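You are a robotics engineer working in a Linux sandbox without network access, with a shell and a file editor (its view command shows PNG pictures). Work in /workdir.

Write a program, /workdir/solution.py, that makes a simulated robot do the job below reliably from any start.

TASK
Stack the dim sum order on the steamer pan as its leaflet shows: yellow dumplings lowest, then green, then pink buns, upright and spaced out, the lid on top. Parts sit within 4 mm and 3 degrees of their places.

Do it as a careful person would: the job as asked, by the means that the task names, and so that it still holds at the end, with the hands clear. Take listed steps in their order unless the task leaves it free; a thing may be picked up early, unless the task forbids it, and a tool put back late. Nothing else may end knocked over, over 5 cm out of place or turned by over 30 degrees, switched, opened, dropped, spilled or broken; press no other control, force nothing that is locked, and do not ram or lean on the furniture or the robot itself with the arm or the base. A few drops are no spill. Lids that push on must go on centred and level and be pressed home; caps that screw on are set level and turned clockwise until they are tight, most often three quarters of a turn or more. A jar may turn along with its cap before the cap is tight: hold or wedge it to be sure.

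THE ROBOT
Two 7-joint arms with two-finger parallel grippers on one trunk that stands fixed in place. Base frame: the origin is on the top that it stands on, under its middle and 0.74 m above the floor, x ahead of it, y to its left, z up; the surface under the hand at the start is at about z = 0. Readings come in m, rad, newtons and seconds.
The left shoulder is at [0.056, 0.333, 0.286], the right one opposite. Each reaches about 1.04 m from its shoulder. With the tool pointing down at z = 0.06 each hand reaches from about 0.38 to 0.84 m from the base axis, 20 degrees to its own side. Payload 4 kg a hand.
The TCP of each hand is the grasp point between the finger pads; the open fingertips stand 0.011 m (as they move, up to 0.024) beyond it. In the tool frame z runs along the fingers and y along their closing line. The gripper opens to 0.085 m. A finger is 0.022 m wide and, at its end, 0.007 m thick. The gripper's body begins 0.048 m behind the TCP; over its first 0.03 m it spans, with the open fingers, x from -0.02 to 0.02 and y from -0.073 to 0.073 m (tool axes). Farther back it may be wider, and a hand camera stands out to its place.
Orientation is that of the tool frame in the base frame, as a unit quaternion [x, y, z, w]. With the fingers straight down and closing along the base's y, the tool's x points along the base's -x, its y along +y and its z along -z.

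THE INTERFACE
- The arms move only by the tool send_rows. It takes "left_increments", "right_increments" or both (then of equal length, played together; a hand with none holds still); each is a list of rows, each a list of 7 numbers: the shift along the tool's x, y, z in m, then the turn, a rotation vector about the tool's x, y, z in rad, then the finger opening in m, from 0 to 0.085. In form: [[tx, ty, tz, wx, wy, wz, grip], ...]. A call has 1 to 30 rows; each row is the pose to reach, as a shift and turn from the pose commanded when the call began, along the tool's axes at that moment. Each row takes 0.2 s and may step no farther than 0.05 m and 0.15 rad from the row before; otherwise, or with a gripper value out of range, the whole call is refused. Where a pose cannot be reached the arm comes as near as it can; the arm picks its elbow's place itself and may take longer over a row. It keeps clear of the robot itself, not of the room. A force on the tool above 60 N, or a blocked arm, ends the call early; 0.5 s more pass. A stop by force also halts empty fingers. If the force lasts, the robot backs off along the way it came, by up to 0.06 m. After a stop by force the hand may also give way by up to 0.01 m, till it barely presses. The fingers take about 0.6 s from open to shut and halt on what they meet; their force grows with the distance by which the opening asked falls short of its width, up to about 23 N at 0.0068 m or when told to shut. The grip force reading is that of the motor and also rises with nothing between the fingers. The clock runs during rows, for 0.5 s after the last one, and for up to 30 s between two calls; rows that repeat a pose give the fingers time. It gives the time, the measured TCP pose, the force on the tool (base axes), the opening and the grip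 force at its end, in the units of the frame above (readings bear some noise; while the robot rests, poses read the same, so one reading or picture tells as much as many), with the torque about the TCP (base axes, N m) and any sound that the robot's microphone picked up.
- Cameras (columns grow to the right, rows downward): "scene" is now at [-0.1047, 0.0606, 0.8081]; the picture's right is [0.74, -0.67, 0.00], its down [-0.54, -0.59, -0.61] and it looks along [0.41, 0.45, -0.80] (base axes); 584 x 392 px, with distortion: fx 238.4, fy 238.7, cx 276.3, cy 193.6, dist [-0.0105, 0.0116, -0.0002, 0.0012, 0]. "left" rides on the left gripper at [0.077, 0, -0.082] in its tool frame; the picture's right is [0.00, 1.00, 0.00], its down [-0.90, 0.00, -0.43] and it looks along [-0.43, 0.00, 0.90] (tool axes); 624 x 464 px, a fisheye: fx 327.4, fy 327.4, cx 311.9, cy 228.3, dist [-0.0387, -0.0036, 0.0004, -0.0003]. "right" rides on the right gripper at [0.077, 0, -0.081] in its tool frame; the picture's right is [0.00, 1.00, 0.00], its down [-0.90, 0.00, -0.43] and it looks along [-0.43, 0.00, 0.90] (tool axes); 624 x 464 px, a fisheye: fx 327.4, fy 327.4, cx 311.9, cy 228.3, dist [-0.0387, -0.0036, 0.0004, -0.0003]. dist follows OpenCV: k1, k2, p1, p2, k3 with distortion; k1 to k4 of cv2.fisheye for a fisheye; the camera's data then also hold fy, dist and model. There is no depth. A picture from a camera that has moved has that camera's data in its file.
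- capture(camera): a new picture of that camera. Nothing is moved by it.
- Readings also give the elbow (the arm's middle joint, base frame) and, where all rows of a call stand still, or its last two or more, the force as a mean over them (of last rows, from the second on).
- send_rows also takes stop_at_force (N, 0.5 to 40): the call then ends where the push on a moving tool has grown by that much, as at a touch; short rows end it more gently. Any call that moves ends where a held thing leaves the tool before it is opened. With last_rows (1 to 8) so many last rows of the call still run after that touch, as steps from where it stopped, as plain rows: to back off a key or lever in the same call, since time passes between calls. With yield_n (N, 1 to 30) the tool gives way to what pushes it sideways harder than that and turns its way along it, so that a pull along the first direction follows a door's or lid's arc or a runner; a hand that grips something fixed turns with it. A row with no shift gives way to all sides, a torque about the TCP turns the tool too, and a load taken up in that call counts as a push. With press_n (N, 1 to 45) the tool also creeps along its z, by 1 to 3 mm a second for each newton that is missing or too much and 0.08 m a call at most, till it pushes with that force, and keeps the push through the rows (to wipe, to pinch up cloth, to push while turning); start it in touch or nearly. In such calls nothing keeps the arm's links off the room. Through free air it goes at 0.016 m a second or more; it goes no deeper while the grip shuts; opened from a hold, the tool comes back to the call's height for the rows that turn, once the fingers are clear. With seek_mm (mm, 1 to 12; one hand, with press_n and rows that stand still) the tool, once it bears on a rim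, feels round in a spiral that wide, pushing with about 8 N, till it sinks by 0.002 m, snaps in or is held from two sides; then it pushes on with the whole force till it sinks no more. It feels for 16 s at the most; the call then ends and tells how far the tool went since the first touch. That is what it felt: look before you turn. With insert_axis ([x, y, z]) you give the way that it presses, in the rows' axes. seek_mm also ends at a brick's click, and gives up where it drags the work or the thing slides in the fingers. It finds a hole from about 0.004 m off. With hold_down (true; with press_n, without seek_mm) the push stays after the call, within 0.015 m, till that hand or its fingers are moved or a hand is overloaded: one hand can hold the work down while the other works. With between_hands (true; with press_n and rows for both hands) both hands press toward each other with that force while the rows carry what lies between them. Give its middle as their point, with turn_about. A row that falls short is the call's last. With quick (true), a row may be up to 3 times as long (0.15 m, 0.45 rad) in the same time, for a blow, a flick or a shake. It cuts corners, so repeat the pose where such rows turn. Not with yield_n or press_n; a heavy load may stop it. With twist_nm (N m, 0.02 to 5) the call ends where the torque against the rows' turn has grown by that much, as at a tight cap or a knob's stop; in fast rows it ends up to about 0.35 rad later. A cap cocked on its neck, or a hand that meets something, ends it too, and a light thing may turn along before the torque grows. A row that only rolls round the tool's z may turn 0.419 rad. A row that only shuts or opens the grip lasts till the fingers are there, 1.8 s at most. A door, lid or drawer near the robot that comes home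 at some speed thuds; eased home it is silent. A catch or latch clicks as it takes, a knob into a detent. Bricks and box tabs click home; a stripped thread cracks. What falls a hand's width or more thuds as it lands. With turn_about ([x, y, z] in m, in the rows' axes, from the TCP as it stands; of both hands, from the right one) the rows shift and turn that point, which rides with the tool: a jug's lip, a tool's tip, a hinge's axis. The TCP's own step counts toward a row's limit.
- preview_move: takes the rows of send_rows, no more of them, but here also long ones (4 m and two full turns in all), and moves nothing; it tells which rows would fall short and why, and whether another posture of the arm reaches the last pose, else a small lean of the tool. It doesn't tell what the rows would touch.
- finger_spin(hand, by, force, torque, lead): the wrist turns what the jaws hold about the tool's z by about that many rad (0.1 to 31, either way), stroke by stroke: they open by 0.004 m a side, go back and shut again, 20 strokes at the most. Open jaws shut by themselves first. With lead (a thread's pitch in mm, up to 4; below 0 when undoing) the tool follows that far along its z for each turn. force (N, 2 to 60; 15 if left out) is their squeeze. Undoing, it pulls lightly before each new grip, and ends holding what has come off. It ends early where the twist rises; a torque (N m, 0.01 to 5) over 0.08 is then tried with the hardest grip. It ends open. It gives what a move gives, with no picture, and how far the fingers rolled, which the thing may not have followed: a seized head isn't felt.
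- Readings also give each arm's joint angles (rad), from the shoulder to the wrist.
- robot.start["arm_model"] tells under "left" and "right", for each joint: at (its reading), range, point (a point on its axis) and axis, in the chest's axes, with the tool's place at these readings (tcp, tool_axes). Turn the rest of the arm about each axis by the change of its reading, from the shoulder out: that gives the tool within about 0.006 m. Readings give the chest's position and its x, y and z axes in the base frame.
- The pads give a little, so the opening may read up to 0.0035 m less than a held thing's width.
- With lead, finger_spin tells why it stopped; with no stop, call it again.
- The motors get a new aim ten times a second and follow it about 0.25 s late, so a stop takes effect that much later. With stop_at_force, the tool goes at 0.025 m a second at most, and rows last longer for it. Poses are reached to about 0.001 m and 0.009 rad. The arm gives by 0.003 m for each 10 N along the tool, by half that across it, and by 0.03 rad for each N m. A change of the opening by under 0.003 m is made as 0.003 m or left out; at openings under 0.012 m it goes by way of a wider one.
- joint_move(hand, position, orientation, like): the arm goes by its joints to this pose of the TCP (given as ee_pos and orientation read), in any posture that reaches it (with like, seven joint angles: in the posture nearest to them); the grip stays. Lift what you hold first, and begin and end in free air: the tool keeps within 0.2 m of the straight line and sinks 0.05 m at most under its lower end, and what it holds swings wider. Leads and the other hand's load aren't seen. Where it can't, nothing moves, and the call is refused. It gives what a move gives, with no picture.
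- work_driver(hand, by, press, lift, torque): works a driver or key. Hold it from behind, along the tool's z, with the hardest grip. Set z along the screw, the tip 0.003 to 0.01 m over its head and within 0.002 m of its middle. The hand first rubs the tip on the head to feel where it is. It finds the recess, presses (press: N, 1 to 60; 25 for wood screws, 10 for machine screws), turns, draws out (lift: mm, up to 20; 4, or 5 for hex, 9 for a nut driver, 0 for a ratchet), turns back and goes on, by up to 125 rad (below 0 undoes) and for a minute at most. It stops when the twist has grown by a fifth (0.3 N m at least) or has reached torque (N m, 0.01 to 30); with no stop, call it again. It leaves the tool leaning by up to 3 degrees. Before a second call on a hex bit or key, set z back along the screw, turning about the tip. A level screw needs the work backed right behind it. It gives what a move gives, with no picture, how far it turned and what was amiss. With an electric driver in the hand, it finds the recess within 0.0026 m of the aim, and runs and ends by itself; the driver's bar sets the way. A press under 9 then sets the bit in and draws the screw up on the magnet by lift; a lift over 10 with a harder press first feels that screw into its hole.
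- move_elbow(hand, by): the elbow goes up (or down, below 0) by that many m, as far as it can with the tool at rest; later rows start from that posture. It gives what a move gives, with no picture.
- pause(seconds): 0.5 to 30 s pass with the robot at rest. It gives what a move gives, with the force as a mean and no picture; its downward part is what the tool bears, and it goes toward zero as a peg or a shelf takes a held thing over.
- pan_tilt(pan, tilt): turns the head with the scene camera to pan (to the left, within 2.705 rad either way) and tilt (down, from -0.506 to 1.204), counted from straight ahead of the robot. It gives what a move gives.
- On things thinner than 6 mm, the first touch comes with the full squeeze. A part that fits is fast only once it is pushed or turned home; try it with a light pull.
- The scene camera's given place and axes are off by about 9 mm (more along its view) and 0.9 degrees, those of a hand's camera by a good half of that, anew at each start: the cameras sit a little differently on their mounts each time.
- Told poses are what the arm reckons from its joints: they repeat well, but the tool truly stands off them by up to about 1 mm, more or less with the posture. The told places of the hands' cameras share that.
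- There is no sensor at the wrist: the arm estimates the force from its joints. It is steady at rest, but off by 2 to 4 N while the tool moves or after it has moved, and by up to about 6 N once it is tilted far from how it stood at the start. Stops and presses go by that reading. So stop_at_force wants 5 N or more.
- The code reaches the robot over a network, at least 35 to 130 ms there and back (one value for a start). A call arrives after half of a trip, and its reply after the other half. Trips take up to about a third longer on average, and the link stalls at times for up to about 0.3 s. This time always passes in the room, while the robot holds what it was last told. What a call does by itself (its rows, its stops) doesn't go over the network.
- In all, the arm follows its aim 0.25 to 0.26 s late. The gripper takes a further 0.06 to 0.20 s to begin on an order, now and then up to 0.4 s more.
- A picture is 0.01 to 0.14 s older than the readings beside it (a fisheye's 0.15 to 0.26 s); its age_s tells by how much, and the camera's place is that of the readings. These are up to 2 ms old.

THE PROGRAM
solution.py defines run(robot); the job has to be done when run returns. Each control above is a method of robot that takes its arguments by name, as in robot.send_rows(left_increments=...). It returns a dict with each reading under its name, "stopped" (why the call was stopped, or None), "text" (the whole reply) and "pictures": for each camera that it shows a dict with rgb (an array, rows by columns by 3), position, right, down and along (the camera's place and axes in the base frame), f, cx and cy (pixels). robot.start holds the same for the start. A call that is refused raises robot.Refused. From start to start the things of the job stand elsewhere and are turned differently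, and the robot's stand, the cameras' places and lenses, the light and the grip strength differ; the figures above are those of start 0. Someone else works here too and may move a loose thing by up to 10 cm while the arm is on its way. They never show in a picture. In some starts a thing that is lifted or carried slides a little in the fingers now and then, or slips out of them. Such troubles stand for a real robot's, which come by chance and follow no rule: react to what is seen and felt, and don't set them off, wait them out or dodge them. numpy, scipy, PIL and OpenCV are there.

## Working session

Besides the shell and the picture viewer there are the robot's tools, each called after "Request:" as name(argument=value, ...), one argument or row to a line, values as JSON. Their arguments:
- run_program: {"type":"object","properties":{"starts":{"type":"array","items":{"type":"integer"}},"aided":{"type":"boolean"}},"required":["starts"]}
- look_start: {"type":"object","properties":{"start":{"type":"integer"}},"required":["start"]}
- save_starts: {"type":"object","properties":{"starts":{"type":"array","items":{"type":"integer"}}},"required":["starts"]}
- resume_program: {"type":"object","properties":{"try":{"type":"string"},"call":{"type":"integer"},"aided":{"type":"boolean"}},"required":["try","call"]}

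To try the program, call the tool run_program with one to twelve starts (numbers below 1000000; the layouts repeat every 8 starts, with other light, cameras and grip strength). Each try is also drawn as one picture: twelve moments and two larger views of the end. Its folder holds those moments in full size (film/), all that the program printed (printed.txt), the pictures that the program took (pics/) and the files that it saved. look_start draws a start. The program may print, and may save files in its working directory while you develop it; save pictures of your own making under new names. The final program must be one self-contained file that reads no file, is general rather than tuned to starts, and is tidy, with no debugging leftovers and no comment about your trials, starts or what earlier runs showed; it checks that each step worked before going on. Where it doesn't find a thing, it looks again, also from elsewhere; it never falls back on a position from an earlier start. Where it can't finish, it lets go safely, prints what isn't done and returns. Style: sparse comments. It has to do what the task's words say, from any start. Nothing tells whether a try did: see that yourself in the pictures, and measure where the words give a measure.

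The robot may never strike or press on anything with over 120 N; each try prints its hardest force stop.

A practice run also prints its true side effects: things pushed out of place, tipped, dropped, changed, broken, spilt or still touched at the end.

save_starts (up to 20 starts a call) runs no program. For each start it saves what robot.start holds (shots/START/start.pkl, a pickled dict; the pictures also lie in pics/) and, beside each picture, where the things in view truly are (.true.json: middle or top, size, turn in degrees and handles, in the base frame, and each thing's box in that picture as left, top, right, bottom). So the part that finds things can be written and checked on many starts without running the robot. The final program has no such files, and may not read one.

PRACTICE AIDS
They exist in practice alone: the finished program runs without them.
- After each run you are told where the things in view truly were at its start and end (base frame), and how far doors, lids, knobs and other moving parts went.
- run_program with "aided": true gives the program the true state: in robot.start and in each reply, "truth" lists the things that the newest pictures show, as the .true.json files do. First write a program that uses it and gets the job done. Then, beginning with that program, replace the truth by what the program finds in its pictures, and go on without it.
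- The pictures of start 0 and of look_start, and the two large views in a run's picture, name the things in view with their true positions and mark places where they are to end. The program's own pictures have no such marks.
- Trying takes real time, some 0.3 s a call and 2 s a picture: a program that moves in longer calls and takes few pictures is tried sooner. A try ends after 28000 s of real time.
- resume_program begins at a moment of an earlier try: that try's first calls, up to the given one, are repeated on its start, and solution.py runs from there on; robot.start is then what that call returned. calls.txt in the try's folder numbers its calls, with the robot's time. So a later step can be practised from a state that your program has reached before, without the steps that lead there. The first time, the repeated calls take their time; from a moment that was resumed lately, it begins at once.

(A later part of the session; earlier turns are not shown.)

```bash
        highest = self.posture(self.position, self.axes)[1]
        if np.linalg.norm(highest - self.reading('elbow')) > 0.05:
            rise = float(highest[2] - self.reading('elbow')[2])
            try:
                self.state.update(self.robot.move_elbow(hand=self.side, by=max(rise, 0) + 0.02))
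            except self.robot.Refused:
                pass

    def view(self):
        self.state.update(self.robot.capture(camera=self.side))
        view = View(self.state['pictures'][self.side], self.gain, self.mount)
        view.hide_fingers(self.position, self.axes, self.reading('opening'))
        self.gain = view.gain
        return view
E
cat > src/j.py <<'E'


HIGH = 0.35
CAMERA = np.array([0.077, 0.0, -0.082])
YAWS = np.radians(np.arange(0, 360, 7.5))


def grid(*values):
    return [v.ravel() for v in np.meshgrid(*values, indexing='ij')]


class Job:
    def __init__(self, robot):
        self.robot, self.state = robot, dict(robot.start)
        self.arms = [Arm(robot, side, self.state) for side in ('left', 'right')]
        self.arm = None
        self.loose, self.stack = [], []
        self.load = None
        self.direction = 0.0
        self.todo = 'the whole order'

    # Moving among the things

    def solids(self, *without):
        return [thing.solid() for thing in self.loose + self.stack if thing not in without]

    def balls(self):
        balls = hand_balls(self.arm.grip)
        return balls if self.load is None else np.concatenate([balls, self.load])

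    def outside(self, positions, axes, balls):
        """How far the hand reaches, low down, out of the area that the job's things are seen to fill."""
        solids = np.array(self.solids())
        if not len(solids):
            return np.zeros(len(positions))
        normals = heading(YAWS[::2])[:, :2]
        border = (solids[:, :2] @ normals.T + solids[:, 3:4]).max(0)
        centres = positions[:, None] + balls[:, :3] @ np.swapaxes(axes, -1, -2)
        out = (centres[..., :2] @ normals.T - border).max(-1) + balls[:, 3] - 0.35 * centres[..., 2]
        return np.maximum(out * (centres[..., 2] - balls[:, 3] < 0.3), 0).max(1)

    def cost(self, positions, axes, balls, solids, room=0.02):
        gap = clearance(positions, axes, balls, solids)
        return (self.arm.strain(positions, axes) + 6 * np.maximum(1 - gap / room, 0) ** 2 + 150 * (gap < 0)
                + (self.outside(positions, axes, balls) / 0.025) ** 2)

    def turning(self, positions, axes):
        now = self.arm.posture(self.arm.position, self.arm.axes)[3]
        return 0.25 * np.abs(self.arm.posture(positions, axes)[3] - now)

    def travel(self, position, axes, step=0.04):
        """Up, across above everything on the way, and down."""
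        arm = self.arm
        positions, frames = arm.path(position, axes, 0.015)
        lifts = np.arange(min(position[2], arm.position[2]), 0.5, 0.01)
        needed = min(0.018, *clearance(positions[[0, -1]], frames[[0, -1]], self.balls(), self.solids())) - 0.001
        high = max(position[2], arm.position[2]) >= HIGH - 0.02
        for lift in lifts:
            raised = np.column_stack([positions[:, :2], np.maximum(positions[:, 2], lift)])
            if clearance(raised, frames, self.balls(), self.solids()).min() >= max(needed, 0.008):
                break
        if high and self.outside(raised, frames, self.balls()).max() > 0 or not self.loose + self.stack:
            lift = max(lift, HIGH - 0.02)
        far = flat(position, arm.position) > 0.03
        arm.go(at(arm.position, max(lift, arm.position[2])), step=step, within=0.008)
        if far and flat(position, arm.shoulder) > flat(arm.position, arm.shoulder):
            arm.raise_elbow()
        if lift > position[2] + 0.002:
            arm.go(at(position, lift), axes, step, within=0.008)
        arm.go(position, axes, step)
        if far:
            arm.raise_elbow()

    def look(self, target, height, twist=None):
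        """A picture of target from about height above it, with open fingers."""
        yaws, tilts, heights = grid(YAWS, np.arange(0, 0.81, 0.1), height + np.array([0, 0.03, 0.06, 0.1]))
        axes = pose(yaws, tilts)
        rays = axes @ [-0.24, 0, 0.97]
        positions = target + rays / rays[:, 2:] * heights[:, None] - axes @ CAMERA
        cost = self.cost(positions, axes, hand_balls(0.085), self.solids()) + 25 * (heights - height)
        cost += 2 * tilts + 8 * np.maximum(tilts - 0.45, 0)
        if twist is None:
            cost += self.turning(positions, axes)
        else:
            cost += 2 * np.abs(self.arm.posture(positions, axes)[3] - twist)
        best = cost.argmin()
        if cost[best] > 100:
            return None
        if clearance(self.arm.position[None], self.arm.axes[None], hand_balls(0.085), self.solids())[0] < 0.01:
            self.arm.go(self.arm.position + 0.04 * UP, within=0.008)
        self.arm.grip = 0.085
        self.travel(positions[best], axes[best])
        return self.arm.view()

    # Finding the things

    def hints(self):
        """Rough places of the job's things in the head camera's pictures."""
        picture = self.robot.start['pictures']['scene']
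        for pan in (0.0, 0.9, -0.9, None):
            view, middle = View(picture), np.array([0.4, 0.0, 0.06])
            rims = [c for shape in (BASKET, PAN) for c, _ in spot_rims(view, shape, middle, 0.75, 0.47, 0.004)]
            if rims:
                food = [c for kind, c in spot_food(view, at(rims[0], TRAY_FLOOR), 0.75, 0.003) if kind is GREEN]
                return [c for c in rims if flat(c, rims[0]) < 0.45] + food
            if pan is not None:
                self.state.update(self.robot.pan_tilt(pan=pan, tilt=0.95))
                picture = self.robot.capture(camera='scene')['pictures']['scene']
        raise Trouble('no basket or pan is in sight')

    def take_arm(self, arm, places):
        """Swings the other arm away from places and works with this one."""
        other = self.arms[arm is self.arms[0]]
        for each in self.arms:
            each.go(at(each.position, max(HIGH, each.position[2])), within=0.008)
        for angle in np.arange(0.8, 1.7, 0.2):
            spot = at(other.shoulder + 0.42 * heading(other.sign * angle), HIGH + 0.03)
            if all(flat(spot, place) > 0.38 for place in places):
                break
        other.go(spot, level(other.sign * angle), within=0.02)
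        other.raise_elbow()
        self.arm = arm

    def note(self, things):
        for thing in things:
            near = 0.025 if isinstance(thing.shape, Dumpling) else 0.1
            if all(flat(thing.centre, part.centre) > 0.08 for part in self.stack):
                self.loose = [old for old in self.loose if isinstance(old.shape, Dumpling) != (near < 0.1)
                              or flat(old.centre, thing.centre) > near] + [thing]

    def note_view(self, view):
        """Notes what lies below the camera, well in view."""
        half = min(0.9 * view.position[2], 0.36)
        self.note(find_parts(view, view.position, half) + find_food(view, at(view.position, TRAY_FLOOR), half))

    def of_kind(self, shape):
        return [thing for thing in self.loose if thing.shape is shape]

    def search(self, wanted, places):
        """Looks down from above places, then farther around, until so many of each shape are known."""
        places, seen = [at(p, 0.05) for p in places], []
        middle = np.mean(places, axis=0)
        places += [middle + r * heading(a) for r in (0.2, 0.36) for a in YAWS[::6]]
        for place in places:
            if all(len(self.of_kind(shape)) >= count for shape, count in wanted.items()):
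                return
            if all(flat(place, old) > 0.12 for old in seen) and place[0] > 0.1:
                view = self.look(place, 0.39)
                seen.append(place)
                if view:
                    self.note_view(view)
        missing = [shape.name for shape, count in wanted.items() if len(self.of_kind(shape)) < count]
        if missing:
            raise Trouble('not found: ' + ', '.join(missing))

    def tune_camera(self, place):
        """Finds the hand camera's mount from pictures of the rims near place."""
        for _ in range(2):
            views = [self.look(at(place, 0.05), 0.39)]
            parts = find_parts(views[0], place, 0.35, least=0.25) if views[0] else []
            if not parts:
                raise Trouble('no rim is in sight of the hand')
            self.note(parts)
            middle = np.mean([part.centre for part in parts], axis=0)
            target = min(parts, key=lambda part: flat(part.centre, middle) - 0.2 * (part.shape is PAN)).centre
            twist = float(self.arm.posture(self.arm.position, self.arm.axes)[3])
            for twist, height in zip(np.array([2.0, 0, -2.0]) * (1 if twist > 0 else -1), (0.17, 0.25, 0.17)):
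                views.append(self.look(target, height, twist))
            views = [view for view in views if view]
            self.arm.mount = calibrate(views)
            if self.arm.mount is not None:
                self.loose = []
                for view in views:
                    view.set_mount(self.arm.mount)
                    self.note_view(view)
                return
        raise Trouble('the hand camera could not be tuned')

    def survey(self):
        hints = self.hints()
        middle = (np.min(hints, axis=0) + np.max(hints, axis=0)) / 2
        self.take_arm(min(self.arms, key=lambda arm: max(flat(arm.shoulder, c) for c in hints)), hints)
        self.tune_camera(middle)
        wanted = {PAN: 1, BASKET: len(ORDER), LID: 1, **{kind: len(slots) for kind, slots in ORDER}}
        self.search(wanted, sorted(hints, key=lambda c: -flat(c, middle)))
        # The slats lie along the board, whose x runs from the baskets to the food.
        yaws = np.array([basket.yaw for basket in self.of_kind(BASKET)])
        yaw = yaws[np.abs(wrap(yaws[:, None] - yaws, np.pi)).sum(1).argmin()]
        yaw += np.median(wrap(yaws - yaw, np.pi))
        way = (np.mean([t.centre for t in self.loose if isinstance(t.shape, Dumpling)], axis=0)
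               - np.mean([t.centre for t in self.of_kind(BASKET)], axis=0))
        self.direction = yaw if way @ heading(yaw) > 0 else yaw + np.pi
        pan = self.of_kind(PAN)[0]
        self.loose.remove(pan)
        self.stack = [pan]

    def find_top(self, view, half):
        """Measures the top of the stack anew; tells whether it was seen."""
        top = self.stack[-1]
        guesses = [top.centre] + [c for c, _ in spot_rims(view, top.shape, top.centre, half)]
        for guess in guesses:
            fit = Fit(view, top.shape, guess)
            if fit.support > 0.6 and fit.visible > 0.3:
                shift = fit.centre - top.centre
                for thing in self.stack:
                    thing.centre = thing.centre + shift
                return True
        return False

    def look_at_stack(self):
        for height in (0.19, 0.3):
            view = self.look(self.stack[-1].centre, height)
            old = self.stack[-1].centre
            if view and self.find_top(view, 0.13):
                if flat(old, self.stack[-1].centre) < 0.02 and height < 0.2:
                    return view
                view = self.look(self.stack[-1].centre, 0.19)
                if view and self.find_top(view, 0.03):
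                    return view
        raise Trouble('the stack is not in sight')

    # Baskets and lid

    def seat(self, shape):
        """Where the next part's rim belongs."""
        return self.stack[-1].centre + (shape.below - NEST) * UP

    def locate_part(self, shape):
        """The next loose part of this shape, freshly measured."""
        for _ in range(4):
            self.search({shape: 1}, [self.stack[0].centre])
            old = min(self.of_kind(shape), key=lambda thing: flat(thing.centre, self.stack[0].centre))
            view = self.look(old.centre, 0.2)
            self.loose.remove(old)
            found = find_parts(view, old.centre, 0.14, (shape,)) if view else []
            self.note(found)
            for thing in found:
                if thing in self.loose and flat(thing.centre, old.centre) < 0.03:
                    return thing
        raise Trouble(f'no {shape.name} stays in sight')

    def grasps(self, part):
        """Tool poses that pinch a basket's wall or the lid's handle, and the opening to come with."""
        if part.shape is LID:
            axes = part.axes @ level(part.yaw + np.array([0, np.pi]))
            return np.stack([part.centre + part.axes @ [0, 0, 0.0425]] * 2), axes, 0.04
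        yaws, sides = grid(YAWS, np.array([-1, 1]))
        axes = part.axes @ level(yaws)
        return part.centre + axes[:, :, 1] * sides[:, None] * WALL_RADIUS + 0.002 * axes[:, :, 2], axes, 0.03

    def setting(self, part, positions, axes):
        """Tool poses that put part, as held in the given poses, on its seat."""
        change = turn(wrap(self.direction - part.yaw, np.pi) * UP) @ turn(swing(part.axes[:, 2], UP))
        return self.seat(part.shape) + (positions - part.centre) @ change.T, change @ axes

    def hovers(self, part, position, axes):
        """Poses beside a setting pose from which the camera sees the stack past the held part."""
        offset = (part.centre - self.arm.position) @ self.arm.axes
        sides = [np.sign(offset[1])] if part.shape is BASKET else [1, -1]
        return np.array([position + axes @ [-0.045, 0.12 * side, 0] + 0.04 * UP for side in sides])

    def pick_part(self, part):
        """Takes part and lifts it; gives its fit in the hand before the lift, or None if it is not there."""
        arm = self.arm
        positions, axes, opening = self.grasps(part)
        ends, end_axes = self.setting(part, positions, axes)
        balls = hand_balls(opening)
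        below = [thing for thing in self.stack if flat(thing.centre, part.centre) < 0.05]
        cost = self.cost(positions, axes, balls, self.solids(part, *below)) + self.turning(positions, axes)
        cost += arm.strain(ends + 0.04 * UP, end_axes) + arm.strain(positions + 0.08 * UP, axes)
        cost += 6 * np.linalg.norm((positions - self.stack[0].centre)[:, :2], axis=1)
        best = cost.argmin()
        if cost[best] > 100:
            raise Trouble(f'the {part.shape.name} cannot be reached')
        position, axes = positions[best], axes[best]
        arm.grip = opening
        self.travel(position + 0.045 * UP, axes)
        check = measure_part(arm.view(), part.shape, part.centre, axes=part.axes, least=0.45)
        if not check or flat(check.centre, part.centre) > 0.004:
            return None
        if arm.touch(position, 12, 0.005) and np.linalg.norm(position - arm.position) > 0.004:
            arm.go(arm.position + 0.05 * UP)
            return None
        arm.go(position, axes)
        arm.set_grip(0.0, 3)
        held = measure_part(arm.view(), part.shape, part.centre, True, part.axes, least=0.45)
        if held is None or not 0.003 < arm.reading('opening') < 0.016:
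            arm.set_grip(opening)
            arm.go(arm.position + 0.05 * UP)
            return None
        return held

    def carry_part(self, part, first):
        """Brings the held part to the stack and seats it; tells whether it stayed in the hand."""
        arm, shape = self.arm, part.shape
        period = np.pi if shape is BASKET else np.pi / 2

        def in_tool(thing):
            return (thing.centre - arm.position) @ arm.axes, arm.axes.T @ thing.axes, arm.axes.T @ heading(thing.yaw)

        def in_base(centre, axes, line):
            return Thing(shape, arm.position + arm.axes @ centre, bearing(arm.axes @ line), arm.axes @ axes)

        known, seen = in_tool(part), in_tool(first)
        now = known
        ring = np.concatenate([(shape.radius - 0.01) * heading(YAWS[::3]), [[0, 0, 0]]]) - (shape.below - 0.01) * UP
        self.load = np.column_stack([known[0] + ring @ known[1].T, np.full(len(ring), 0.01)])
        arm.go(arm.position + 0.03 * UP, step=0.012, within=0.004)
        for attempt in range(4):
            held = in_base(*now)
            position, axes = self.setting(held, arm.position, arm.axes)
            hovers = self.hovers(held, position, axes)
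            hovers = np.concatenate([hovers + lift * UP for lift in (0, 0.02, 0.04, 0.06)])
            cost = self.cost(hovers, np.stack([axes] * len(hovers)), self.balls(), self.solids())
            self.travel(hovers[(cost + 10 * hovers[:, 2]).argmin()], axes, 0.03)
            view = arm.view()
            expected = in_base(*now)
            last = measure_part(view, shape, expected.centre, True, expected.axes, (0.012, 0.006, 0.003, 0.0012), 0.45)
            if arm.reading('opening') < 0.002 or last is None:
                return False
            # The two fits in the hand share their bias, so their difference is how the part slid.
            last.yaw = expected.yaw + wrap(last.yaw - expected.yaw, period)
            centre, frame, line = in_tool(last)
            slide = turn(swing(seen[1][:, 2], frame[:, 2]))
            now = known[0] + centre - seen[0], slide @ known[1], line
            view.hide_part(last)
            before = self.stack[-1].centre
            if not self.find_top(view, 0.13):
                continue
            if flat(before, self.stack[-1].centre) > 0.015:
                continue
            position, axes = self.setting(in_base(*now), arm.position, arm.axes)
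            self.travel(position + 0.027 * UP, axes, 0.025)
            arm.go(position + 0.011 * UP, axes, 0.008, within=0.0006)
            arm.touch(position - 0.003 * UP, 6)
            if arm.position[2] < position[2] + 0.003 or attempt == 3:
                return True
            arm.go(position + 0.03 * UP, axes, 0.012)
        raise Trouble('the stack is not in sight')

    def stack_part(self, shape):
        part = None
        for _ in range(7):
            part = part or self.locate_part(shape)
            first = self.pick_part(part)
            if first:
                self.loose = [thing for thing in self.loose if thing is not part]
                placed = self.carry_part(part, first)
                self.load = None
                self.arm.set_grip(0.022 if shape is BASKET else 0.03, 3)
                self.arm.go(self.arm.position + 0.045 * UP, step=0.02, within=0.004)
                if not placed:
                    part = None
                    continue
            elif flat(part.centre, self.stack[0].centre) > 0.05:
                part = None
                continue
            seat = self.seat(shape)
            self.loose = [thing for thing in self.loose if thing is not part] + [Thing(shape, seat)]
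            view = self.look(seat, 0.19)
            self.loose.pop()
            part = measure_part(view, shape, seat, True, reaches=(0.012, 0.006, 0.003, 0.0012)) if view else None
            if part is None:
                continue
            if (flat(part.centre, seat) < 0.003 and abs(part.centre[2] - seat[2]) < 0.003 and part.axes[2, 2] > 0.9993
                    and abs(wrap(part.yaw - self.direction, np.pi)) < np.radians(1.8)):
                self.stack.append(Thing(shape, at(part.centre, seat[2]), part.yaw))
                return
            self.loose.append(part)
        raise Trouble(f'the {shape.name} does not sit in its place')

    # Dumplings

    def slots(self, angles):
        return self.stack[-1].centre - SLATS_BELOW_RIM * UP + SLOT_RADIUS * heading(self.direction + np.radians(angles))

    def basket_solids(self, inside):
        top = self.stack[-1].centre
        wall = [top[0], top[1], 0.067, 0.076, top[2]]
        return [thing.solid() for thing in self.loose + inside] + [wall]

    def pinch(self, kind, foot, axes, drop=0.0):
        """TCP positions that hold a dumpling with the fingertips just above its foot."""
        along = axes[..., 2]
        middle, upright = 0.45 * kind.height, -along[..., 2:]
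        tip = 0.0035 + 0.011 * np.sqrt(1 - np.minimum(upright, 1) ** 2)
        return foot + (middle + drop) * UP + along * ((middle - tip) / upright - fingertip(kind.width))

    def plan_dumpling(self, food, slots, inside):
        """The tool's axes at the pick and at the set-down, and the slot's index, with the least cost."""
        kind, tilts = food.shape, np.arange(0, 0.51, 0.05)
        yaws, leans = grid(YAWS, tilts)
        axes = pose(yaws, leans)
        others = [thing for thing in inside if thing is not food]
        around = self.basket_solids(others) if food in inside else self.solids(food)
        picks = self.pinch(kind, food.centre, axes)
        pick = self.cost(picks, axes, hand_balls(kind.width + 0.012), around, 0.008) + self.turning(picks, axes)
        pick = (pick + self.arm.strain(picks + 0.07 * UP, axes)).reshape(len(YAWS), -1)
        places = []
        for slot in slots:
            sets = self.pinch(kind, slot, axes)
            cost = self.cost(sets, axes, hand_balls(kind.width + 0.008), self.basket_solids(others), 0.008)
            places.append(cost + self.arm.strain(sets + 0.07 * UP, axes) + 0.5 * self.turning(sets, axes))
        place = np.reshape(places, (-1, len(tilts)))
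        total = pick.min(0) + place.min(0) + 5 * tilts
        best = total.argmin()
        if total[best] > 100:
            raise Trouble(f'a {kind.name} dumpling cannot be reached')
        index, yaw = divmod(place[:, best].argmin(), len(YAWS))
        return pose(YAWS[pick[:, best].argmin()], tilts[best]), pose(YAWS[yaw], tilts[best]), index

    def holds(self, view, kind, grip):
        """Whether the picture shows the dumpling between the fingers."""
        foot = self.arm.position + self.arm.axes @ grip[0]
        for slid in (0, 0.005, 0.01):
            fit = Fit(view, kind, foot - slid * UP, (0.005, 0.003, 0.0015), self.arm.axes @ grip[1])
            if fit.support > 0.42 and flat(fit.centre, foot) < 0.012:
                return True
        return False

    def move_dumpling(self, food, angles, inside, squeeze):
        """Takes food to the best of these slots; tells how it went."""
        arm, kind = self.arm, food.shape
        axes, end_axes, index = self.plan_dumpling(food, self.slots(angles), inside)
        arm.grip = kind.width + 0.012
        rise = 0.075 if food in inside else 0.06
        self.travel(self.pinch(kind, food.centre, axes) + rise * UP, axes)
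        view = arm.view()
        fit = Fit(view, kind, food.centre, (0.005, 0.003, 0.0015))
        if food not in inside:
            self.loose.remove(food)
            self.note(find_food(view, food.centre, 0.13))
        if fit.support < 0.5 or flat(fit.centre, food.centre) > 0.006:
            return 'moved'
        self.loose = [thing for thing in self.loose if flat(thing.centre, fit.centre) > 0.02]
        position = self.pinch(kind, fit.centre, axes)
        entry = position - axes[:, 2] * 0.03
        arm.go(entry, axes, 0.02, within=0.003)
        arm.go(position, axes, 0.012, within=0.0007)
        arm.set_grip(kind.width + 0.0025)
        arm.set_grip(kind.width - squeeze)
        grip = (fit.centre - arm.position) @ arm.axes * [1, 0, 1], arm.axes.T
        arm.go(position + (rise - 0.01) * UP, axes, 0.012, within=0.004)
        if not self.holds(arm.view(), kind, grip):
            self.loose += [] if food in inside else [Thing(kind, fit.centre)]
            return 'missed'
        self.load = np.array([[*(grip[0] + grip[1] @ UP * kind.radius), kind.radius]])
        try:
            for _ in range(3):
                slot = self.slots(angles)[index]
                self.travel(slot - end_axes @ grip[0] + 0.068 * UP, end_axes, 0.03)
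                view = arm.view()
                if not self.holds(view, kind, grip):
                    return 'lost'
                if self.find_top(view, 0.13) and flat(slot, self.slots(angles)[index]) < 0.005:
                    break
        finally:
            self.load = None
        position = self.slots(angles)[index] - end_axes @ grip[0] + 0.0008 * UP
        arm.go(position - end_axes[:, 2] * 0.012, end_axes, 0.015, within=0.0007)
        arm.go(position, end_axes, 0.005, within=0.001)
        arm.set_grip(kind.width + 0.008)
        arm.go(position - end_axes[:, 2] * 0.012 + 0.055 * UP, end_axes, 0.015, within=0.004)
        return 'set'

    def fill(self, kind, angles):
        angles, squeeze, inside = np.array(angles), 0.002, []
        for _ in range(3 * len(angles) + 8):
            slots = self.slots(angles)
            gaps = np.array([[flat(food.centre, slot) for slot in slots] for food in inside]).reshape(-1, len(slots))
            free = ~(gaps < 0.0025).any(0)
            if not free.any():
                return
            strays = [food for food, gap in zip(inside, gaps) if gap.min() >= 0.0025]
            if strays:
                food = strays[0]
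                free = np.arange(len(slots)) == np.argmin([flat(food.centre, s) for s in slots] + 1.0 * ~free)
            else:
                self.search({kind: 1}, [thing.centre for thing in self.loose] + [slots[0]])
                food = max(self.of_kind(kind), key=lambda thing: flat(thing.centre, self.arm.shoulder))
            outcome = self.move_dumpling(food, angles[free], inside, squeeze)
            squeeze = min(squeeze + 0.001 * (outcome == 'missed'), 0.004)
            if outcome in ('set', 'lost') or strays:
                view = self.look_at_stack()
                inside = find_food(view, self.stack[-1].centre - SLATS_BELOW_RIM * UP, 0.07)
                inside = [thing for thing in inside if flat(thing.centre, self.stack[-1].centre) < 0.06]
        raise Trouble(f'the {kind.name} dumplings are not all in their places')

    # The whole job

    def work(self):
        self.survey()
        for number, (kind, angles) in enumerate(ORDER, 1):
            self.todo = f'basket {number} and all above it'
            self.stack_part(BASKET)
            self.todo = f'the {kind.name} dumplings and all above them'
            self.fill(kind, angles)
        self.todo = 'the lid'
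        self.stack_part(LID)

    def withdraw(self):
        if self.arm:
            self.arm.go(at(self.arm.position, max(self.arm.position[2], HIGH)), within=0.02)


def run(robot):
    job = Job(robot)
    try:
        job.work()
        print('The order is stacked.')
    except (Trouble, robot.Refused) as trouble:
        print(f'Not done: {job.todo} ({trouble}).')
    try:
        job.withdraw()
    except (Trouble, robot.Refused):
        print('The hand could not be raised.')
E
cat >> src/v0.py <<'E'

    def hide_part(self, part):
        ring = (part.shape.radius + 0.002) * heading(np.linspace(0, 2 * np.pi, 48))
        local = np.concatenate([ring, ring - part.shape.below * UP])
        pixels = self.project(part.centre + local @ part.axes.T).astype(np.int32)
        cv2.fillConvexPoly(self.free, cv2.convexHull(pixels), 0)
E
cat > src/dbg.py <<'E'


import pickle, traceback, time as _time
LOG=[]; TR={}
def _name(t): return {'pork':'yellow','chive':'green','peach':'pink'}.get(t['name'].split()[0],t['name'].split()[-1])
def _r(x,k=1000,n=1): return np.round(np.array(x,float)*k,n).tolist()
def _truth(state,name,p):
    c=[t for t in state.get('truth') or [] if _name(t)==name]
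    if not c: return None
    off={'basket':.028,'lid':-.0095,'pan':.02}
    P=lambda t:np.array(t['centre'])+UP*off.get(name,-t['size'][2]/2)
    t=min(c,key=lambda t:np.linalg.norm(P(t)-p))
    return 'true-est %s yaw %s tilt %s'%(_r(P(t)-p),t['yaw'],t['tilt'])
def _wrap(cls,name,fn):
    old=getattr(cls,name)
    def new(self,*a,**k):
        r=old(self,*a,**k); fn(self,r,*a,**k); return r
    setattr(cls,name,new)
def _p(self,*a): print('%6.1f'%self.state['time_s'],*a)
def _view(self,v):
    import sys
    who=sys._getframe(2).f_code.co_name+'/'+sys._getframe(3).f_code.co_name
    pic={k:x for k,x in v.picture.items() if k!='rgb'}; pic['png']=cv2.imencode('.png',np.asarray(v.picture['rgb']))[1]
    LOG.append((who,pic,self.state.get('truth'),(self.position,self.axes),self.reading('opening'),self.state['time_s'],self.mount,self.gain))
_wrap(Arm,'view',_view)
def _send(self,r,rows,**k):
    hi=self.posture(self.position,self.axes)[1]; d=np.linalg.norm(hi-self.reading('elbow')); TR['elbow']=max(TR.get('elbow',0),d); TR['calls']=TR.get('calls',0)+1
    if r and 'changed' not in r: _p(self,'STOP',r[:70],'rows',len(rows),'grip',_r(self.grip),_r(self.reading('opening')))
    if 'short' in self.state['text'] or 'fell' in self.state['text']: _p(self,'SHORT',[l for l in self.state['text'].split('\n') if 'short' in l or 'fell' in l][0][:200])
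    snd=[l for l in self.state['text'].split('\n') if 'sound' in l.lower() or 'thud' in l]
    if snd: _p(self,'SOUND',snd[0][:120])
_wrap(Arm,'send',_send)
_re=Arm.raise_elbow
def _raise(self):
    d=lambda:np.linalg.norm(self.posture(self.position,self.axes)[1]-self.reading('elbow'))
    a,t,p=d(),self.state['time_s'],self.position; _re(self)
    if a>.05 and (d()>.04 or a>.12 or np.linalg.norm(p-self.position)>.002): _p(self,'elbow',self.side,_r([a,d()],n=0),'dt %.1f'%(self.state['time_s']-t),'shift',_r(self.position-p),_r(self.reading('joint angles'),1,2))
Arm.raise_elbow=_raise
_wrap(Job,'tune_camera',lambda s,r,*a:_p(s,'mount',s.arm.side,_r(s.arm.mount),len(s.loose)))
_wrap(Job,'survey',lambda s,r:_p(s,'survey dir %.1f'%np.degrees(s.direction),'pan',_r(s.stack[0].centre),len(s.loose),'pics',len(LOG)))
_wrap(Job,'locate_part',lambda s,r,sh:_p(s,'locate',sh.name,_r(r.centre),'%.1f'%np.degrees(r.yaw),_truth(s.state,sh.name,r.centre)))
_wrap(Job,'pick_part',lambda s,r,p:_p(s,'pick',r and (_r(r.centre-p.centre),_r(r.axes[:2,2],57.3),round(np.degrees(wrap(r.yaw-p.yaw,np.pi)),1)),'op',_r(s.arm.reading('opening')),_truth(s.state,p.shape.name,p.centre)))
_wrap(Arm,'touch',lambda s,r,p,f,*a:f<10 and _p(s,'touch',r,_r(s.position-p),s.reading('contact_force')))
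_mp=measure_part
def measure_part(view,shape,guess,loose=False,*a,**k):
    r=_mp(view,shape,guess,loose,*a,**k)
    if loose: _p(TR['job'],'  loose',shape.name,r and (_r(r.centre-guess),_r(r.axes[:2,2],57.3),round(np.degrees(r.yaw)%180,1),'s%.2f'%r.fit.support),r and _truth(TR['job'].state,shape.name,r.centre))
    return r
_wrap(Job,'move_dumpling',lambda s,r,f,an,ins,sq:_p(s,f.shape.name,r,'from',_r(f.centre,n=0),'tilt %.2f'%np.arccos(min(1,-s.arm.axes[2,2])),'sq',sq,'stray' if f in ins else ''))
_ho=Job.holds
def _holds(s,view,kind,grip):
    r=_ho(s,view,kind,grip); t=_truth(s.state,kind.name,s.arm.position+s.arm.axes@grip[0])
    if not r or (t and (max(map(abs,eval(t[9:t.index(']')+1])))>2.2 or not t.endswith('tilt 0'))): _p(s,'   holds',r,t,'op',_r(s.arm.reading('opening')-kind.width))
    return r
Job.holds=_holds
def _fill(s,r,kind,angles):
    fs=find_food(View_last[0],s.stack[-1].centre-SLATS_BELOW_RIM*UP,.07)
    _p(s,'filled',kind.name,[round(min(flat(f.centre,x) for f in fs)*1e3,1) for x in s.slots(angles)],[_truth(s.state,kind.name,x) for x in s.slots(angles)] if s.state.get('truth') else '')
View_last=[None]
_wrap(Job,'look_at_stack',lambda s,r:View_last.__setitem__(0,r))
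_wrap(Job,'fill',_fill)
_ji=Job.__init__
def _init(s,robot): _ji(s,robot); TR['job']=s
Job.__init__=_init
_run=run
def run(robot):
    try: _run(robot)
    except Exception: print(traceback.format_exc()[-900:])
    print('end t',TR['job'].state['time_s'],'calls',TR.get('calls'),'pics',len(LOG),'elbow %.3f'%TR.get('elbow',0))
    pickle.dump(LOG,open('log.pkl','wb'))
E
cat > b.sh <<'E'
#!/bin/bash
cd /workdir; cat src/v0.py src/v1.py src/v2.py src/m.py src/j.py > clean.py
if [ "$1" = final ]; then cp clean.py solution.py; else cat clean.py src/dbg.py $1 > solution.py; fi
python3 -m py_compile solution.py && python3 -m pyflakes clean.py 2>/dev/null
E
chmod +x b.sh; ./b.sh
cat > t10.py <<'E'
exec(open('vis.py').read())
M=pickle.load(open('mounts.pkl','rb'))
for s in (8,10,33):
    L=logs(s); gain=View(L[0][1]).gain; t=time.time()
    m=calibrate([mk(L[i],gain) for i in (0,6,7,8)]); print(m,M[s],time.time()-t)
E
python3 t10.py
```

```text
[ 0.0042  0.001  -0.0101 -0.0096 -0.0183  0.0218] [-0.0026 -0.0019 -0.0117 -0.0075 -0.0073  0.005 ] 2.1842451095581055
[ 0.0029 -0.0091 -0.0004  0.0031  0.0019 -0.0009] [ 0.0028 -0.0082 -0.0003  0.0065 -0.0001  0.0033] 3.014791250228882
[-0.0065 -0.0026 -0.0036 -0.0062  0.0077 -0.011 ] [-0.0058 -0.0027 -0.004  -0.006   0.0077 -0.0074] 2.5113413333892822
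```

Request:
run_program(
  starts=[8,10,33],
  aided=true,
)

```text
start 8: the program ran to its end; ended at 240 s after 178 calls; force stops 0; side effects: none; picture: runs/011_start8/film.png
truly, at the start (base frame, m): dim sum basket middle [0.548, 0.223, 0.04], turned 82.0 degrees; pork dumpling middle [0.657, 0.729, 0.03], turned 82.0 degrees; pork dumpling middle [0.606, 0.811, 0.03], turned 132.0 degrees; pork dumpling middle [0.544, 0.82, 0.03], turned -178.0 degrees; pork dumpling middle [0.411, 0.764, 0.03], turned -128.0 degrees; dim sum basket middle [0.375, 0.238, 0.04], turned 82.0 degrees; chive dumpling middle [0.667, 0.803, 0.032], turned 82.0 degrees; chive dumpling middle [0.534, 0.747, 0.032], turned 132.0 degrees; chive dumpling middle [0.421, 0.837, 0.032], turned -178.0 degrees; dim sum basket middle [0.399, 0.411, 0.04], turned 82.0 degrees; peach bun middle [0.595, 0.738, 0.034], turned 82.0 degrees; peach bun middle [0.472, 0.755, 0.034], turned 132.0 degrees; peach bun middle [0.483, 0.828, 0.034], turned -178.0 degrees; dim sum lid middle [0.424, 0.614, 0.042], turned 82.0 degrees; staff t-shirt middle [0.261, 0.004, 0.044], its own corners (two of the hem, then the upper outer ends) [[0.356, -0.001, 0.004], [0.248, -0.014, 0.002], [0.359, 0.121, 0.012], [0.322, -0.065, 0.001]], the middle of its top edge [0.156, 0.051, 0.005], 12% lying open; dim sum leaflet middle [0.221, 0.59, 0.133], turned 82.0 degrees
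truly, at the end (base frame, m): dim sum basket middle [0.548, 0.223, 0.04], turned 82.0 degrees; pork dumpling middle [0.581, 0.467, 0.099], turned 25.0 degrees; pork dumpling middle [0.583, 0.472, 0.071], turned 62.0 degrees; pork dumpling middle [0.589, 0.522, 0.071], turned 167.0 degrees; pork dumpling middle [0.534, 0.48, 0.071], turned -137.0 degrees; dim sum basket middle [0.375, 0.238, 0.04], turned 82.0 degrees; chive dumpling middle [0.667, 0.803, 0.032], turned 82.0 degrees; chive dumpling middle [0.534, 0.747, 0.032], turned 132.0 degrees; chive dumpling middle [0.421, 0.837, 0.032], turned -178.0 degrees; dim sum basket middle [0.561, 0.501, 0.073], turned 82.0 degrees; peach bun middle [0.595, 0.738, 0.034], turned 82.0 degrees; peach bun middle [0.472, 0.755, 0.034], turned 132.0 degrees; peach bun middle [0.483, 0.828, 0.034], turned -178.0 degrees; dim sum lid middle [0.424, 0.614, 0.042], turned 82.0 degrees; steamer pan middle [0.56, 0.5, 0.032], turned 82.0 degrees; dim sum board middle [0.5, 0.508, 0.006], turned 82.0 degrees
  11.7 elbow right [98.0, 60.0] dt 1.5 shift [0.7, 0.0, 0.1] [-0.28, 0.29, 0.75, 1.35, -0.2, 1.57, 0.22]
  17.8 elbow left [55.0, 55.0] dt 0.8 shift [-0.3, 0.3, 0.1] [-0.05, 0.71, 0.38, 1.42, -0.28, 1.06, -1.74]
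  27.0 elbow left [89.0, 51.0] dt 1.3 shift [0.1, -1.1, -0.5] [-0.56, 0.73, -0.3, 1.39, 0.22, 1.06, 1.8]
  27.0 mount left [-3.1, -2.8, -12.3, -10.9, -3.2, -9.1] 11
  31.1 elbow left [51.0, 51.0] dt 4.1 shift [-0.1, 0.4, 0.0] [-0.56, 0.73, -0.3, 1.39, 0.22, 1.06, 1.8]
  34.8 survey dir 82.8 pan [564.6, 499.5, 52.0] 14 pics 5
  39.7 locate basket [399.7, 411.3, 68.0] 82.6 true-est [-0.7, -0.3, 0.0] yaw 82.0 tilt 0
  46.1   loose basket ([-0.2, -0.6, -0.5], [0.3, 0.0], np.float64(81.9), 's0.94') true-est [-1.6, 1.3, 0.5] yaw 81.0 tilt 0
  46.1 pick ([-0.2, -0.6, -0.5], [0.3, 0.0], np.float64(-0.7)) op 6.1 true-est [-1.7, 0.7, 0.0] yaw 81.0 tilt 0
  50.7   loose basket ([-0.6, -0.6, -0.7], [0.6, 0.5], np.float64(82.7), 's0.89') true-est [-0.7, 1.5, 0.8] yaw 82.0 tilt 0
  58.6 touch True [-0.5, -0.2, 5.6] [-0.3, -1.8, -0.1]
  63.1   loose basket ([0.7, -0.1, 0.2], [-0.9, 0.9], np.float64(82.8), 's0.94') true-est [-1.3, -0.2, -0.2] yaw 82.0 tilt 0
  82.0 elbow left [56.0, 48.0] dt 1.0 shift [0.1, 0.0, 0.0] [-0.58, 0.65, -0.29, 1.52, -0.07, 0.89, 1.18]
  90.7 yellow set from [605.0, 811.0, 16.0] tilt 0.26 sq 0.002 
 103.3 STOP stopped in row 2 (left hand): the held thing left the tool; the comman rows 2 grip 29.4 29.6
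 112.3 elbow left [54.0, 54.0] dt 0.9 shift [0.0, -0.1, -0.1] [-0.61, 0.65, -0.32, 1.52, -0.04, 0.89, 1.17]
 122.3 yellow set from [658.0, 729.0, 16.0] tilt 0.25 sq 0.002 
 127.7 yellow moved from [544.0, 819.0, 16.0] tilt 0.15 sq 0.002 
 129.8 yellow moved from [600.0, 799.0, 16.0] tilt 0.21 sq 0.002 
 145.3    holds True true-est [-0.6, -0.7, 0.1] yaw 167.0 tilt 1 op -1.4
 152.6 yellow set from [627.0, 789.0, 16.0] tilt 0.25 sq 0.002 
 179.2 yellow set from [412.0, 761.0, 16.0] tilt 0.00 sq 0.002 
Not done: the yellow dumplings and all above them (not found: yellow).
end t 240.2 calls 127 pics 45 elbow 0.098

start 10: the program ran to its end; ended at 493 s after 363 calls; force stops 0; side effects: none; picture: runs/011_start10/film.png
truly, at the start (base frame, m): dim sum basket middle [0.581, 0.152, 0.04], turned 78.0 degrees; pork dumpling middle [0.725, 0.649, 0.03], turned 78.0 degrees; pork dumpling middle [0.68, 0.734, 0.03], turned 128.0 degrees; pork dumpling middle [0.619, 0.747, 0.03], turned 178.0 degrees; pork dumpling middle [0.482, 0.701, 0.03], turned -132.0 degrees; dim sum basket middle [0.409, 0.179, 0.04], turned 78.0 degrees; chive dumpling middle [0.74, 0.721, 0.032], turned 78.0 degrees; chive dumpling middle [0.604, 0.675, 0.032], turned 128.0 degrees; chive dumpling middle [0.498, 0.773, 0.032], turned 178.0 degrees; dim sum basket middle [0.445, 0.35, 0.04], turned 78.0 degrees; peach bun middle [0.664, 0.662, 0.034], turned 78.0 degrees; peach bun middle [0.543, 0.688, 0.034], turned 128.0 degrees; peach bun middle [0.558, 0.76, 0.034], turned 178.0 degrees; dim sum lid middle [0.485, 0.551, 0.042], turned 78.0 degrees; folded staff t-shirt middle [0.388, -0.334, 0.029], turned 79.0 degrees; folded staff t-shirt middle [0.395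, -0.329, 0.01], turned 77.0 degrees
truly, at the end (base frame, m): dim sum basket middle [0.611, 0.429, 0.122], turned 76.0 degrees; dim sum basket middle [0.609, 0.429, 0.171], turned 79.0 degrees; dim sum basket middle [0.612, 0.427, 0.073], turned 77.0 degrees; dim sum lid middle [0.609, 0.431, 0.222], turned 77.0 degrees; steamer pan middle [0.612, 0.427, 0.032], turned 78.0 degrees; dim sum board middle [0.553, 0.439, 0.006], turned 78.0 degrees
thud
 328.8   loose basket None None
 336.4 locate basket [489.5, 273.8, 68.0] 77.2 true-est [-0.5, 0.2, 0.0] yaw 76.0 tilt 0
 344.0   loose basket ([0.9, -1.0, -1.5], [-0.9, 0.6], np.float64(76.5), 's0.85') true-est [-1.3, 0.2, 1.5] yaw 75.0 tilt 0
 344.0 pick ([0.9, -1.0, -1.5], [-0.9, 0.6], np.float64(-0.7)) op 6.3 true-est [-0.5, -0.8, 0.0] yaw 75.0 tilt 0
 350.1   loose basket ([1.3, -0.7, -1.7], [-0.2, 0.5], np.float64(76.6), 's0.80') true-est [-2.0, 0.7, 1.6] yaw 77.0 tilt 1
 357.8 touch True [-0.9, -0.2, 3.4] [-0.2, -0.3, 0.1]
 362.6   loose basket ([-1.7, -1.3, 0.0], [0.2, 0.3], np.float64(80.4), 's0.99') true-est [0.4, 0.1, -0.0] yaw 79.0 tilt 0
 374.5 STOP stopped in row 2 (left hand): the held thing left the tool; the comman rows 2 grip 38.9 39.7
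 390.5 pink set from [662.0, 664.0, 16.0] tilt 0.25 sq 0.002 
 399.6 elbow left [54.0, 47.0] dt 1.0 shift [0.2, 0.7, 0.6] [-0.48, 0.87, 0.32, 1.24, -0.12, 0.86, -0.58]
 405.3 STOP stopped in row 2 (left hand): the held thing left the tool; the comman rows 2 grip 38.9 39.7
 417.2 elbow left [61.0, 56.0] dt 1.0 shift [0.2, -0.2, 0.1] [-0.46, 0.65, -0.39, 1.19, -0.01, 1.27, 1.34]
 423.7 pink set from [557.0, 758.0, 16.0] tilt 0.25 sq 0.002 
 434.2 STOP stopped in row 2 (left hand): the held thing left the tool; the comman rows 2 grip 38.9 40.7
 435.4 STOP stopped in row 2 (left hand): the held thing left the tool; the comman rows 2 grip 38.9 39.7
 449.6 elbow left [85.0, 49.0] dt 1.4 shift [0.3, 0.1, -0.3] [0.03, 0.72, 0.41, 1.04, -0.16, 1.6, -2.56]
 449.6    holds True true-est [0.7, -0.2, 0.5] yaw -30.0 tilt 1 op -1.2
 456.2 pink set from [545.0, 688.0, 16.0] tilt 0.19 sq 0.002 
 458.6 filled pink [0.9, 1.1, 1.3] ['true-est [1.0, 1.6, 0.5] yaw -29.0 tilt 0', 'true-est [-1.7, -0.3, 0.5] yaw 37.0 tilt 0', 'true-est [1.8, 0.4, 0.5] yaw 63.0 tilt 0']
 462.3 locate lid [485.0, 550.1, 32.5] 79.1 true-est [0.0, 0.9, 0.0] yaw 78.0 tilt 0
 469.9   loose lid ([0.7, -0.5, -1.0], [0.1, 0.1], np.float64(80.1), 's1.00') true-est [0.3, 1.3, 1.0] yaw 79.0 tilt 0
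 469.9 pick ([0.7, -0.5, -1.0], [0.1, 0.1], np.float64(1.0)) op 9.7 true-est [1.0, 0.9, 0.0] yaw 79.0 tilt 0
 477.1   loose lid ([0.4, -0.3, -1.1], [0.1, 0.3], np.float64(80.1), 's0.98') true-est [0.2, 1.8, 1.1] yaw 79.0 tilt 0
 486.8 touch True [-0.1, 0.5, 2.7] [-0.2, -0.5, 0.8]
 491.0   loose lid ([-0.1, 0.2, -1.2], [0.1, -0.1], np.float64(78.4), 's1.00') true-est [0.7, 0.4, 1.2] yaw 77.0 tilt 0
The order is stacked.
end t 492.5 calls 281 pics 71 elbow 0.124

start 33: the program ran to its end; ended at 461 s after 352 calls; force stops 0; side effects: none; picture: runs/011_start33/film.png
truly, at the start (base frame, m): dim sum basket middle [0.23, -0.228, 0.04], turned 33.0 degrees; pork dumpling middle [0.681, 0.025, 0.03], turned 33.0 degrees; pork dumpling middle [0.708, 0.118, 0.03], turned 83.0 degrees; pork dumpling middle [0.674, 0.169, 0.03], turned 133.0 degrees; pork dumpling middle [0.544, 0.232, 0.03], turned -177.0 degrees; dim sum basket middle [0.125, -0.088, 0.04], turned 33.0 degrees; chive dumpling middle [0.742, 0.066, 0.032], turned 33.0 degrees; chive dumpling middle [0.612, 0.129, 0.032], turned 83.0 degrees; chive dumpling middle [0.606, 0.273, 0.032], turned 133.0 degrees; dim sum basket middle [0.271, 0.008, 0.04], turned 33.0 degrees; peach bun middle [0.646, 0.077, 0.034], turned 33.0 degrees; peach bun middle [0.578, 0.18, 0.034], turned 83.0 degrees; peach bun middle [0.64, 0.221, 0.034], turned 133.0 degrees; dim sum lid middle [0.441, 0.123, 0.042], turned 33.0 degrees; dim sum leaflet middle [0.338, 0.31, 0.133], turned 37.0 degrees; dim sum tray middle [0.643, 0.149, 0.018], turned 33.0 degrees
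truly, at the end (base frame, m): dim sum basket middle [0.446, -0.057, 0.122], turned 33.0 degrees; dim sum basket middle [0.446, -0.057, 0.171], turned 33.0 degrees; dim sum basket middle [0.445, -0.055, 0.073], turned 32.0 degrees; dim sum lid middle [0.444, -0.057, 0.222], turned 35.0 degrees; steamer pan middle [0.444, -0.054, 0.032], turned 33.0 degrees; dim sum board middle [0.411, -0.004, 0.006], turned 33.0 degrees
0, 55.0] dt 0.9 shift [-0.1, 0.0, -0.1] [0.5, 0.64, -0.34, 1.37, -0.04, 1.06, 1.2]
 256.1 green set from [742.0, 66.0, 16.0] tilt 0.25 sq 0.002 
 267.6 STOP stopped in row 2 (left hand): the held thing left the tool; the comman rows 2 grip 35.1 36.4
 283.5 green set from [612.0, 129.0, 16.0] tilt 0.15 sq 0.002 
 311.5 green set from [606.0, 273.0, 16.0] tilt 0.00 sq 0.002 
 312.9 filled green [0.5, 1.1, 1.3] ['true-est [-0.7, 0.7, 0.5] yaw 95.0 tilt 0', 'true-est [-0.1, -0.0, 0.5] yaw -48.0 tilt 0', 'true-est [0.2, 0.4, 0.5] yaw 176.0 tilt 0']
 315.8 locate basket [125.5, -88.5, 68.0] 33.1 true-est [-0.5, 0.5, 0.0] yaw 33.0 tilt 0
 322.1   loose basket ([-1.4, 0.8, -2.5], [1.4, 0.0], np.float64(34.3), 's0.87') true-est [1.9, -0.3, 2.5] yaw 34.0 tilt 0
 322.1 pick ([-1.4, 0.8, -2.5], [1.4, 0.0], np.float64(1.1)) op 6.7 true-est [0.5, 0.5, 0.0] yaw 34.0 tilt 0
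 326.9   loose basket ([-0.7, 0.8, -2.1], [1.0, -0.1], np.float64(33.9), 's0.91') true-est [0.4, -1.2, 2.2] yaw 34.0 tilt 0
 334.1 touch True [0.1, -0.3, 3.8] [2.6, -1.4, 1.5]
 338.8   loose basket ([-0.2, 0.4, 0.8], [0.1, 0.3], np.float64(32.8), 's0.98') true-est [-0.6, -1.2, -0.8] yaw 33.0 tilt 0
 351.2 STOP stopped in row 2 (left hand): the held thing left the tool; the comman rows 2 grip 38.9 40.8
 360.2 elbow left [58.0, 58.0] dt 0.9 shift [-0.1, 0.2, -0.1] [0.52, 0.63, -0.39, 1.22, 0.04, 1.26, 1.25]
 369.1 pink set from [646.0, 77.0, 16.0] tilt 0.20 sq 0.002 
 383.5    holds True true-est [-0.0, 0.0, 0.1] yaw 134.0 tilt 1 op -1.8
 399.7 pink set from [640.0, 221.0, 16.0] tilt 0.20 sq 0.002 
 427.0 pink set from [579.0, 181.0, 16.0] tilt 0.01 sq 0.002 
 428.4 filled pink [0.9, 0.9, 0.9] ['true-est [-0.1, -0.4, 0.5] yaw 89.0 tilt 0', 'true-est [-0.4, -0.0, 0.5] yaw -26.0 tilt 0', 'true-est [-0.1, -0.6, 0.5] yaw -150.0 tilt 0']
 431.0 locate lid [441.1, 124.8, 32.5] 32.8 true-est [-0.1, -1.8, 0.0] yaw 33.0 tilt 0
 439.2   loose lid ([-0.9, -0.4, -1.3], [-0.1, -0.1], np.float64(32.5), 's1.00') true-est [-0.3, -0.4, 1.3] yaw 33.0 tilt 0
 439.2 pick ([-0.9, -0.4, -1.3], [-0.1, -0.1], np.float64(-0.2)) op 9.6 true-est [-1.1, -0.8, 0.0] yaw 33.0 tilt 0
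 445.4   loose lid ([-0.5, -0.8, -1.1], [0.4, -0.1], np.float64(32.2), 's1.00') true-est [-0.4, 0.6, 1.3] yaw 33.0 tilt 0
 455.0 touch True [0.0, 0.2, 3.3] [1.7, -2.1, 1.7]
 459.3   loose lid ([-0.8, 0.2, -1.6], [0.0, -0.3], np.float64(34.4), 's1.00') true-est [-0.6, 0.2, 1.6] yaw 35.0 tilt 0
The order is stacked.
end t 460.8 calls 273 pics 69 elbow 0.104
```

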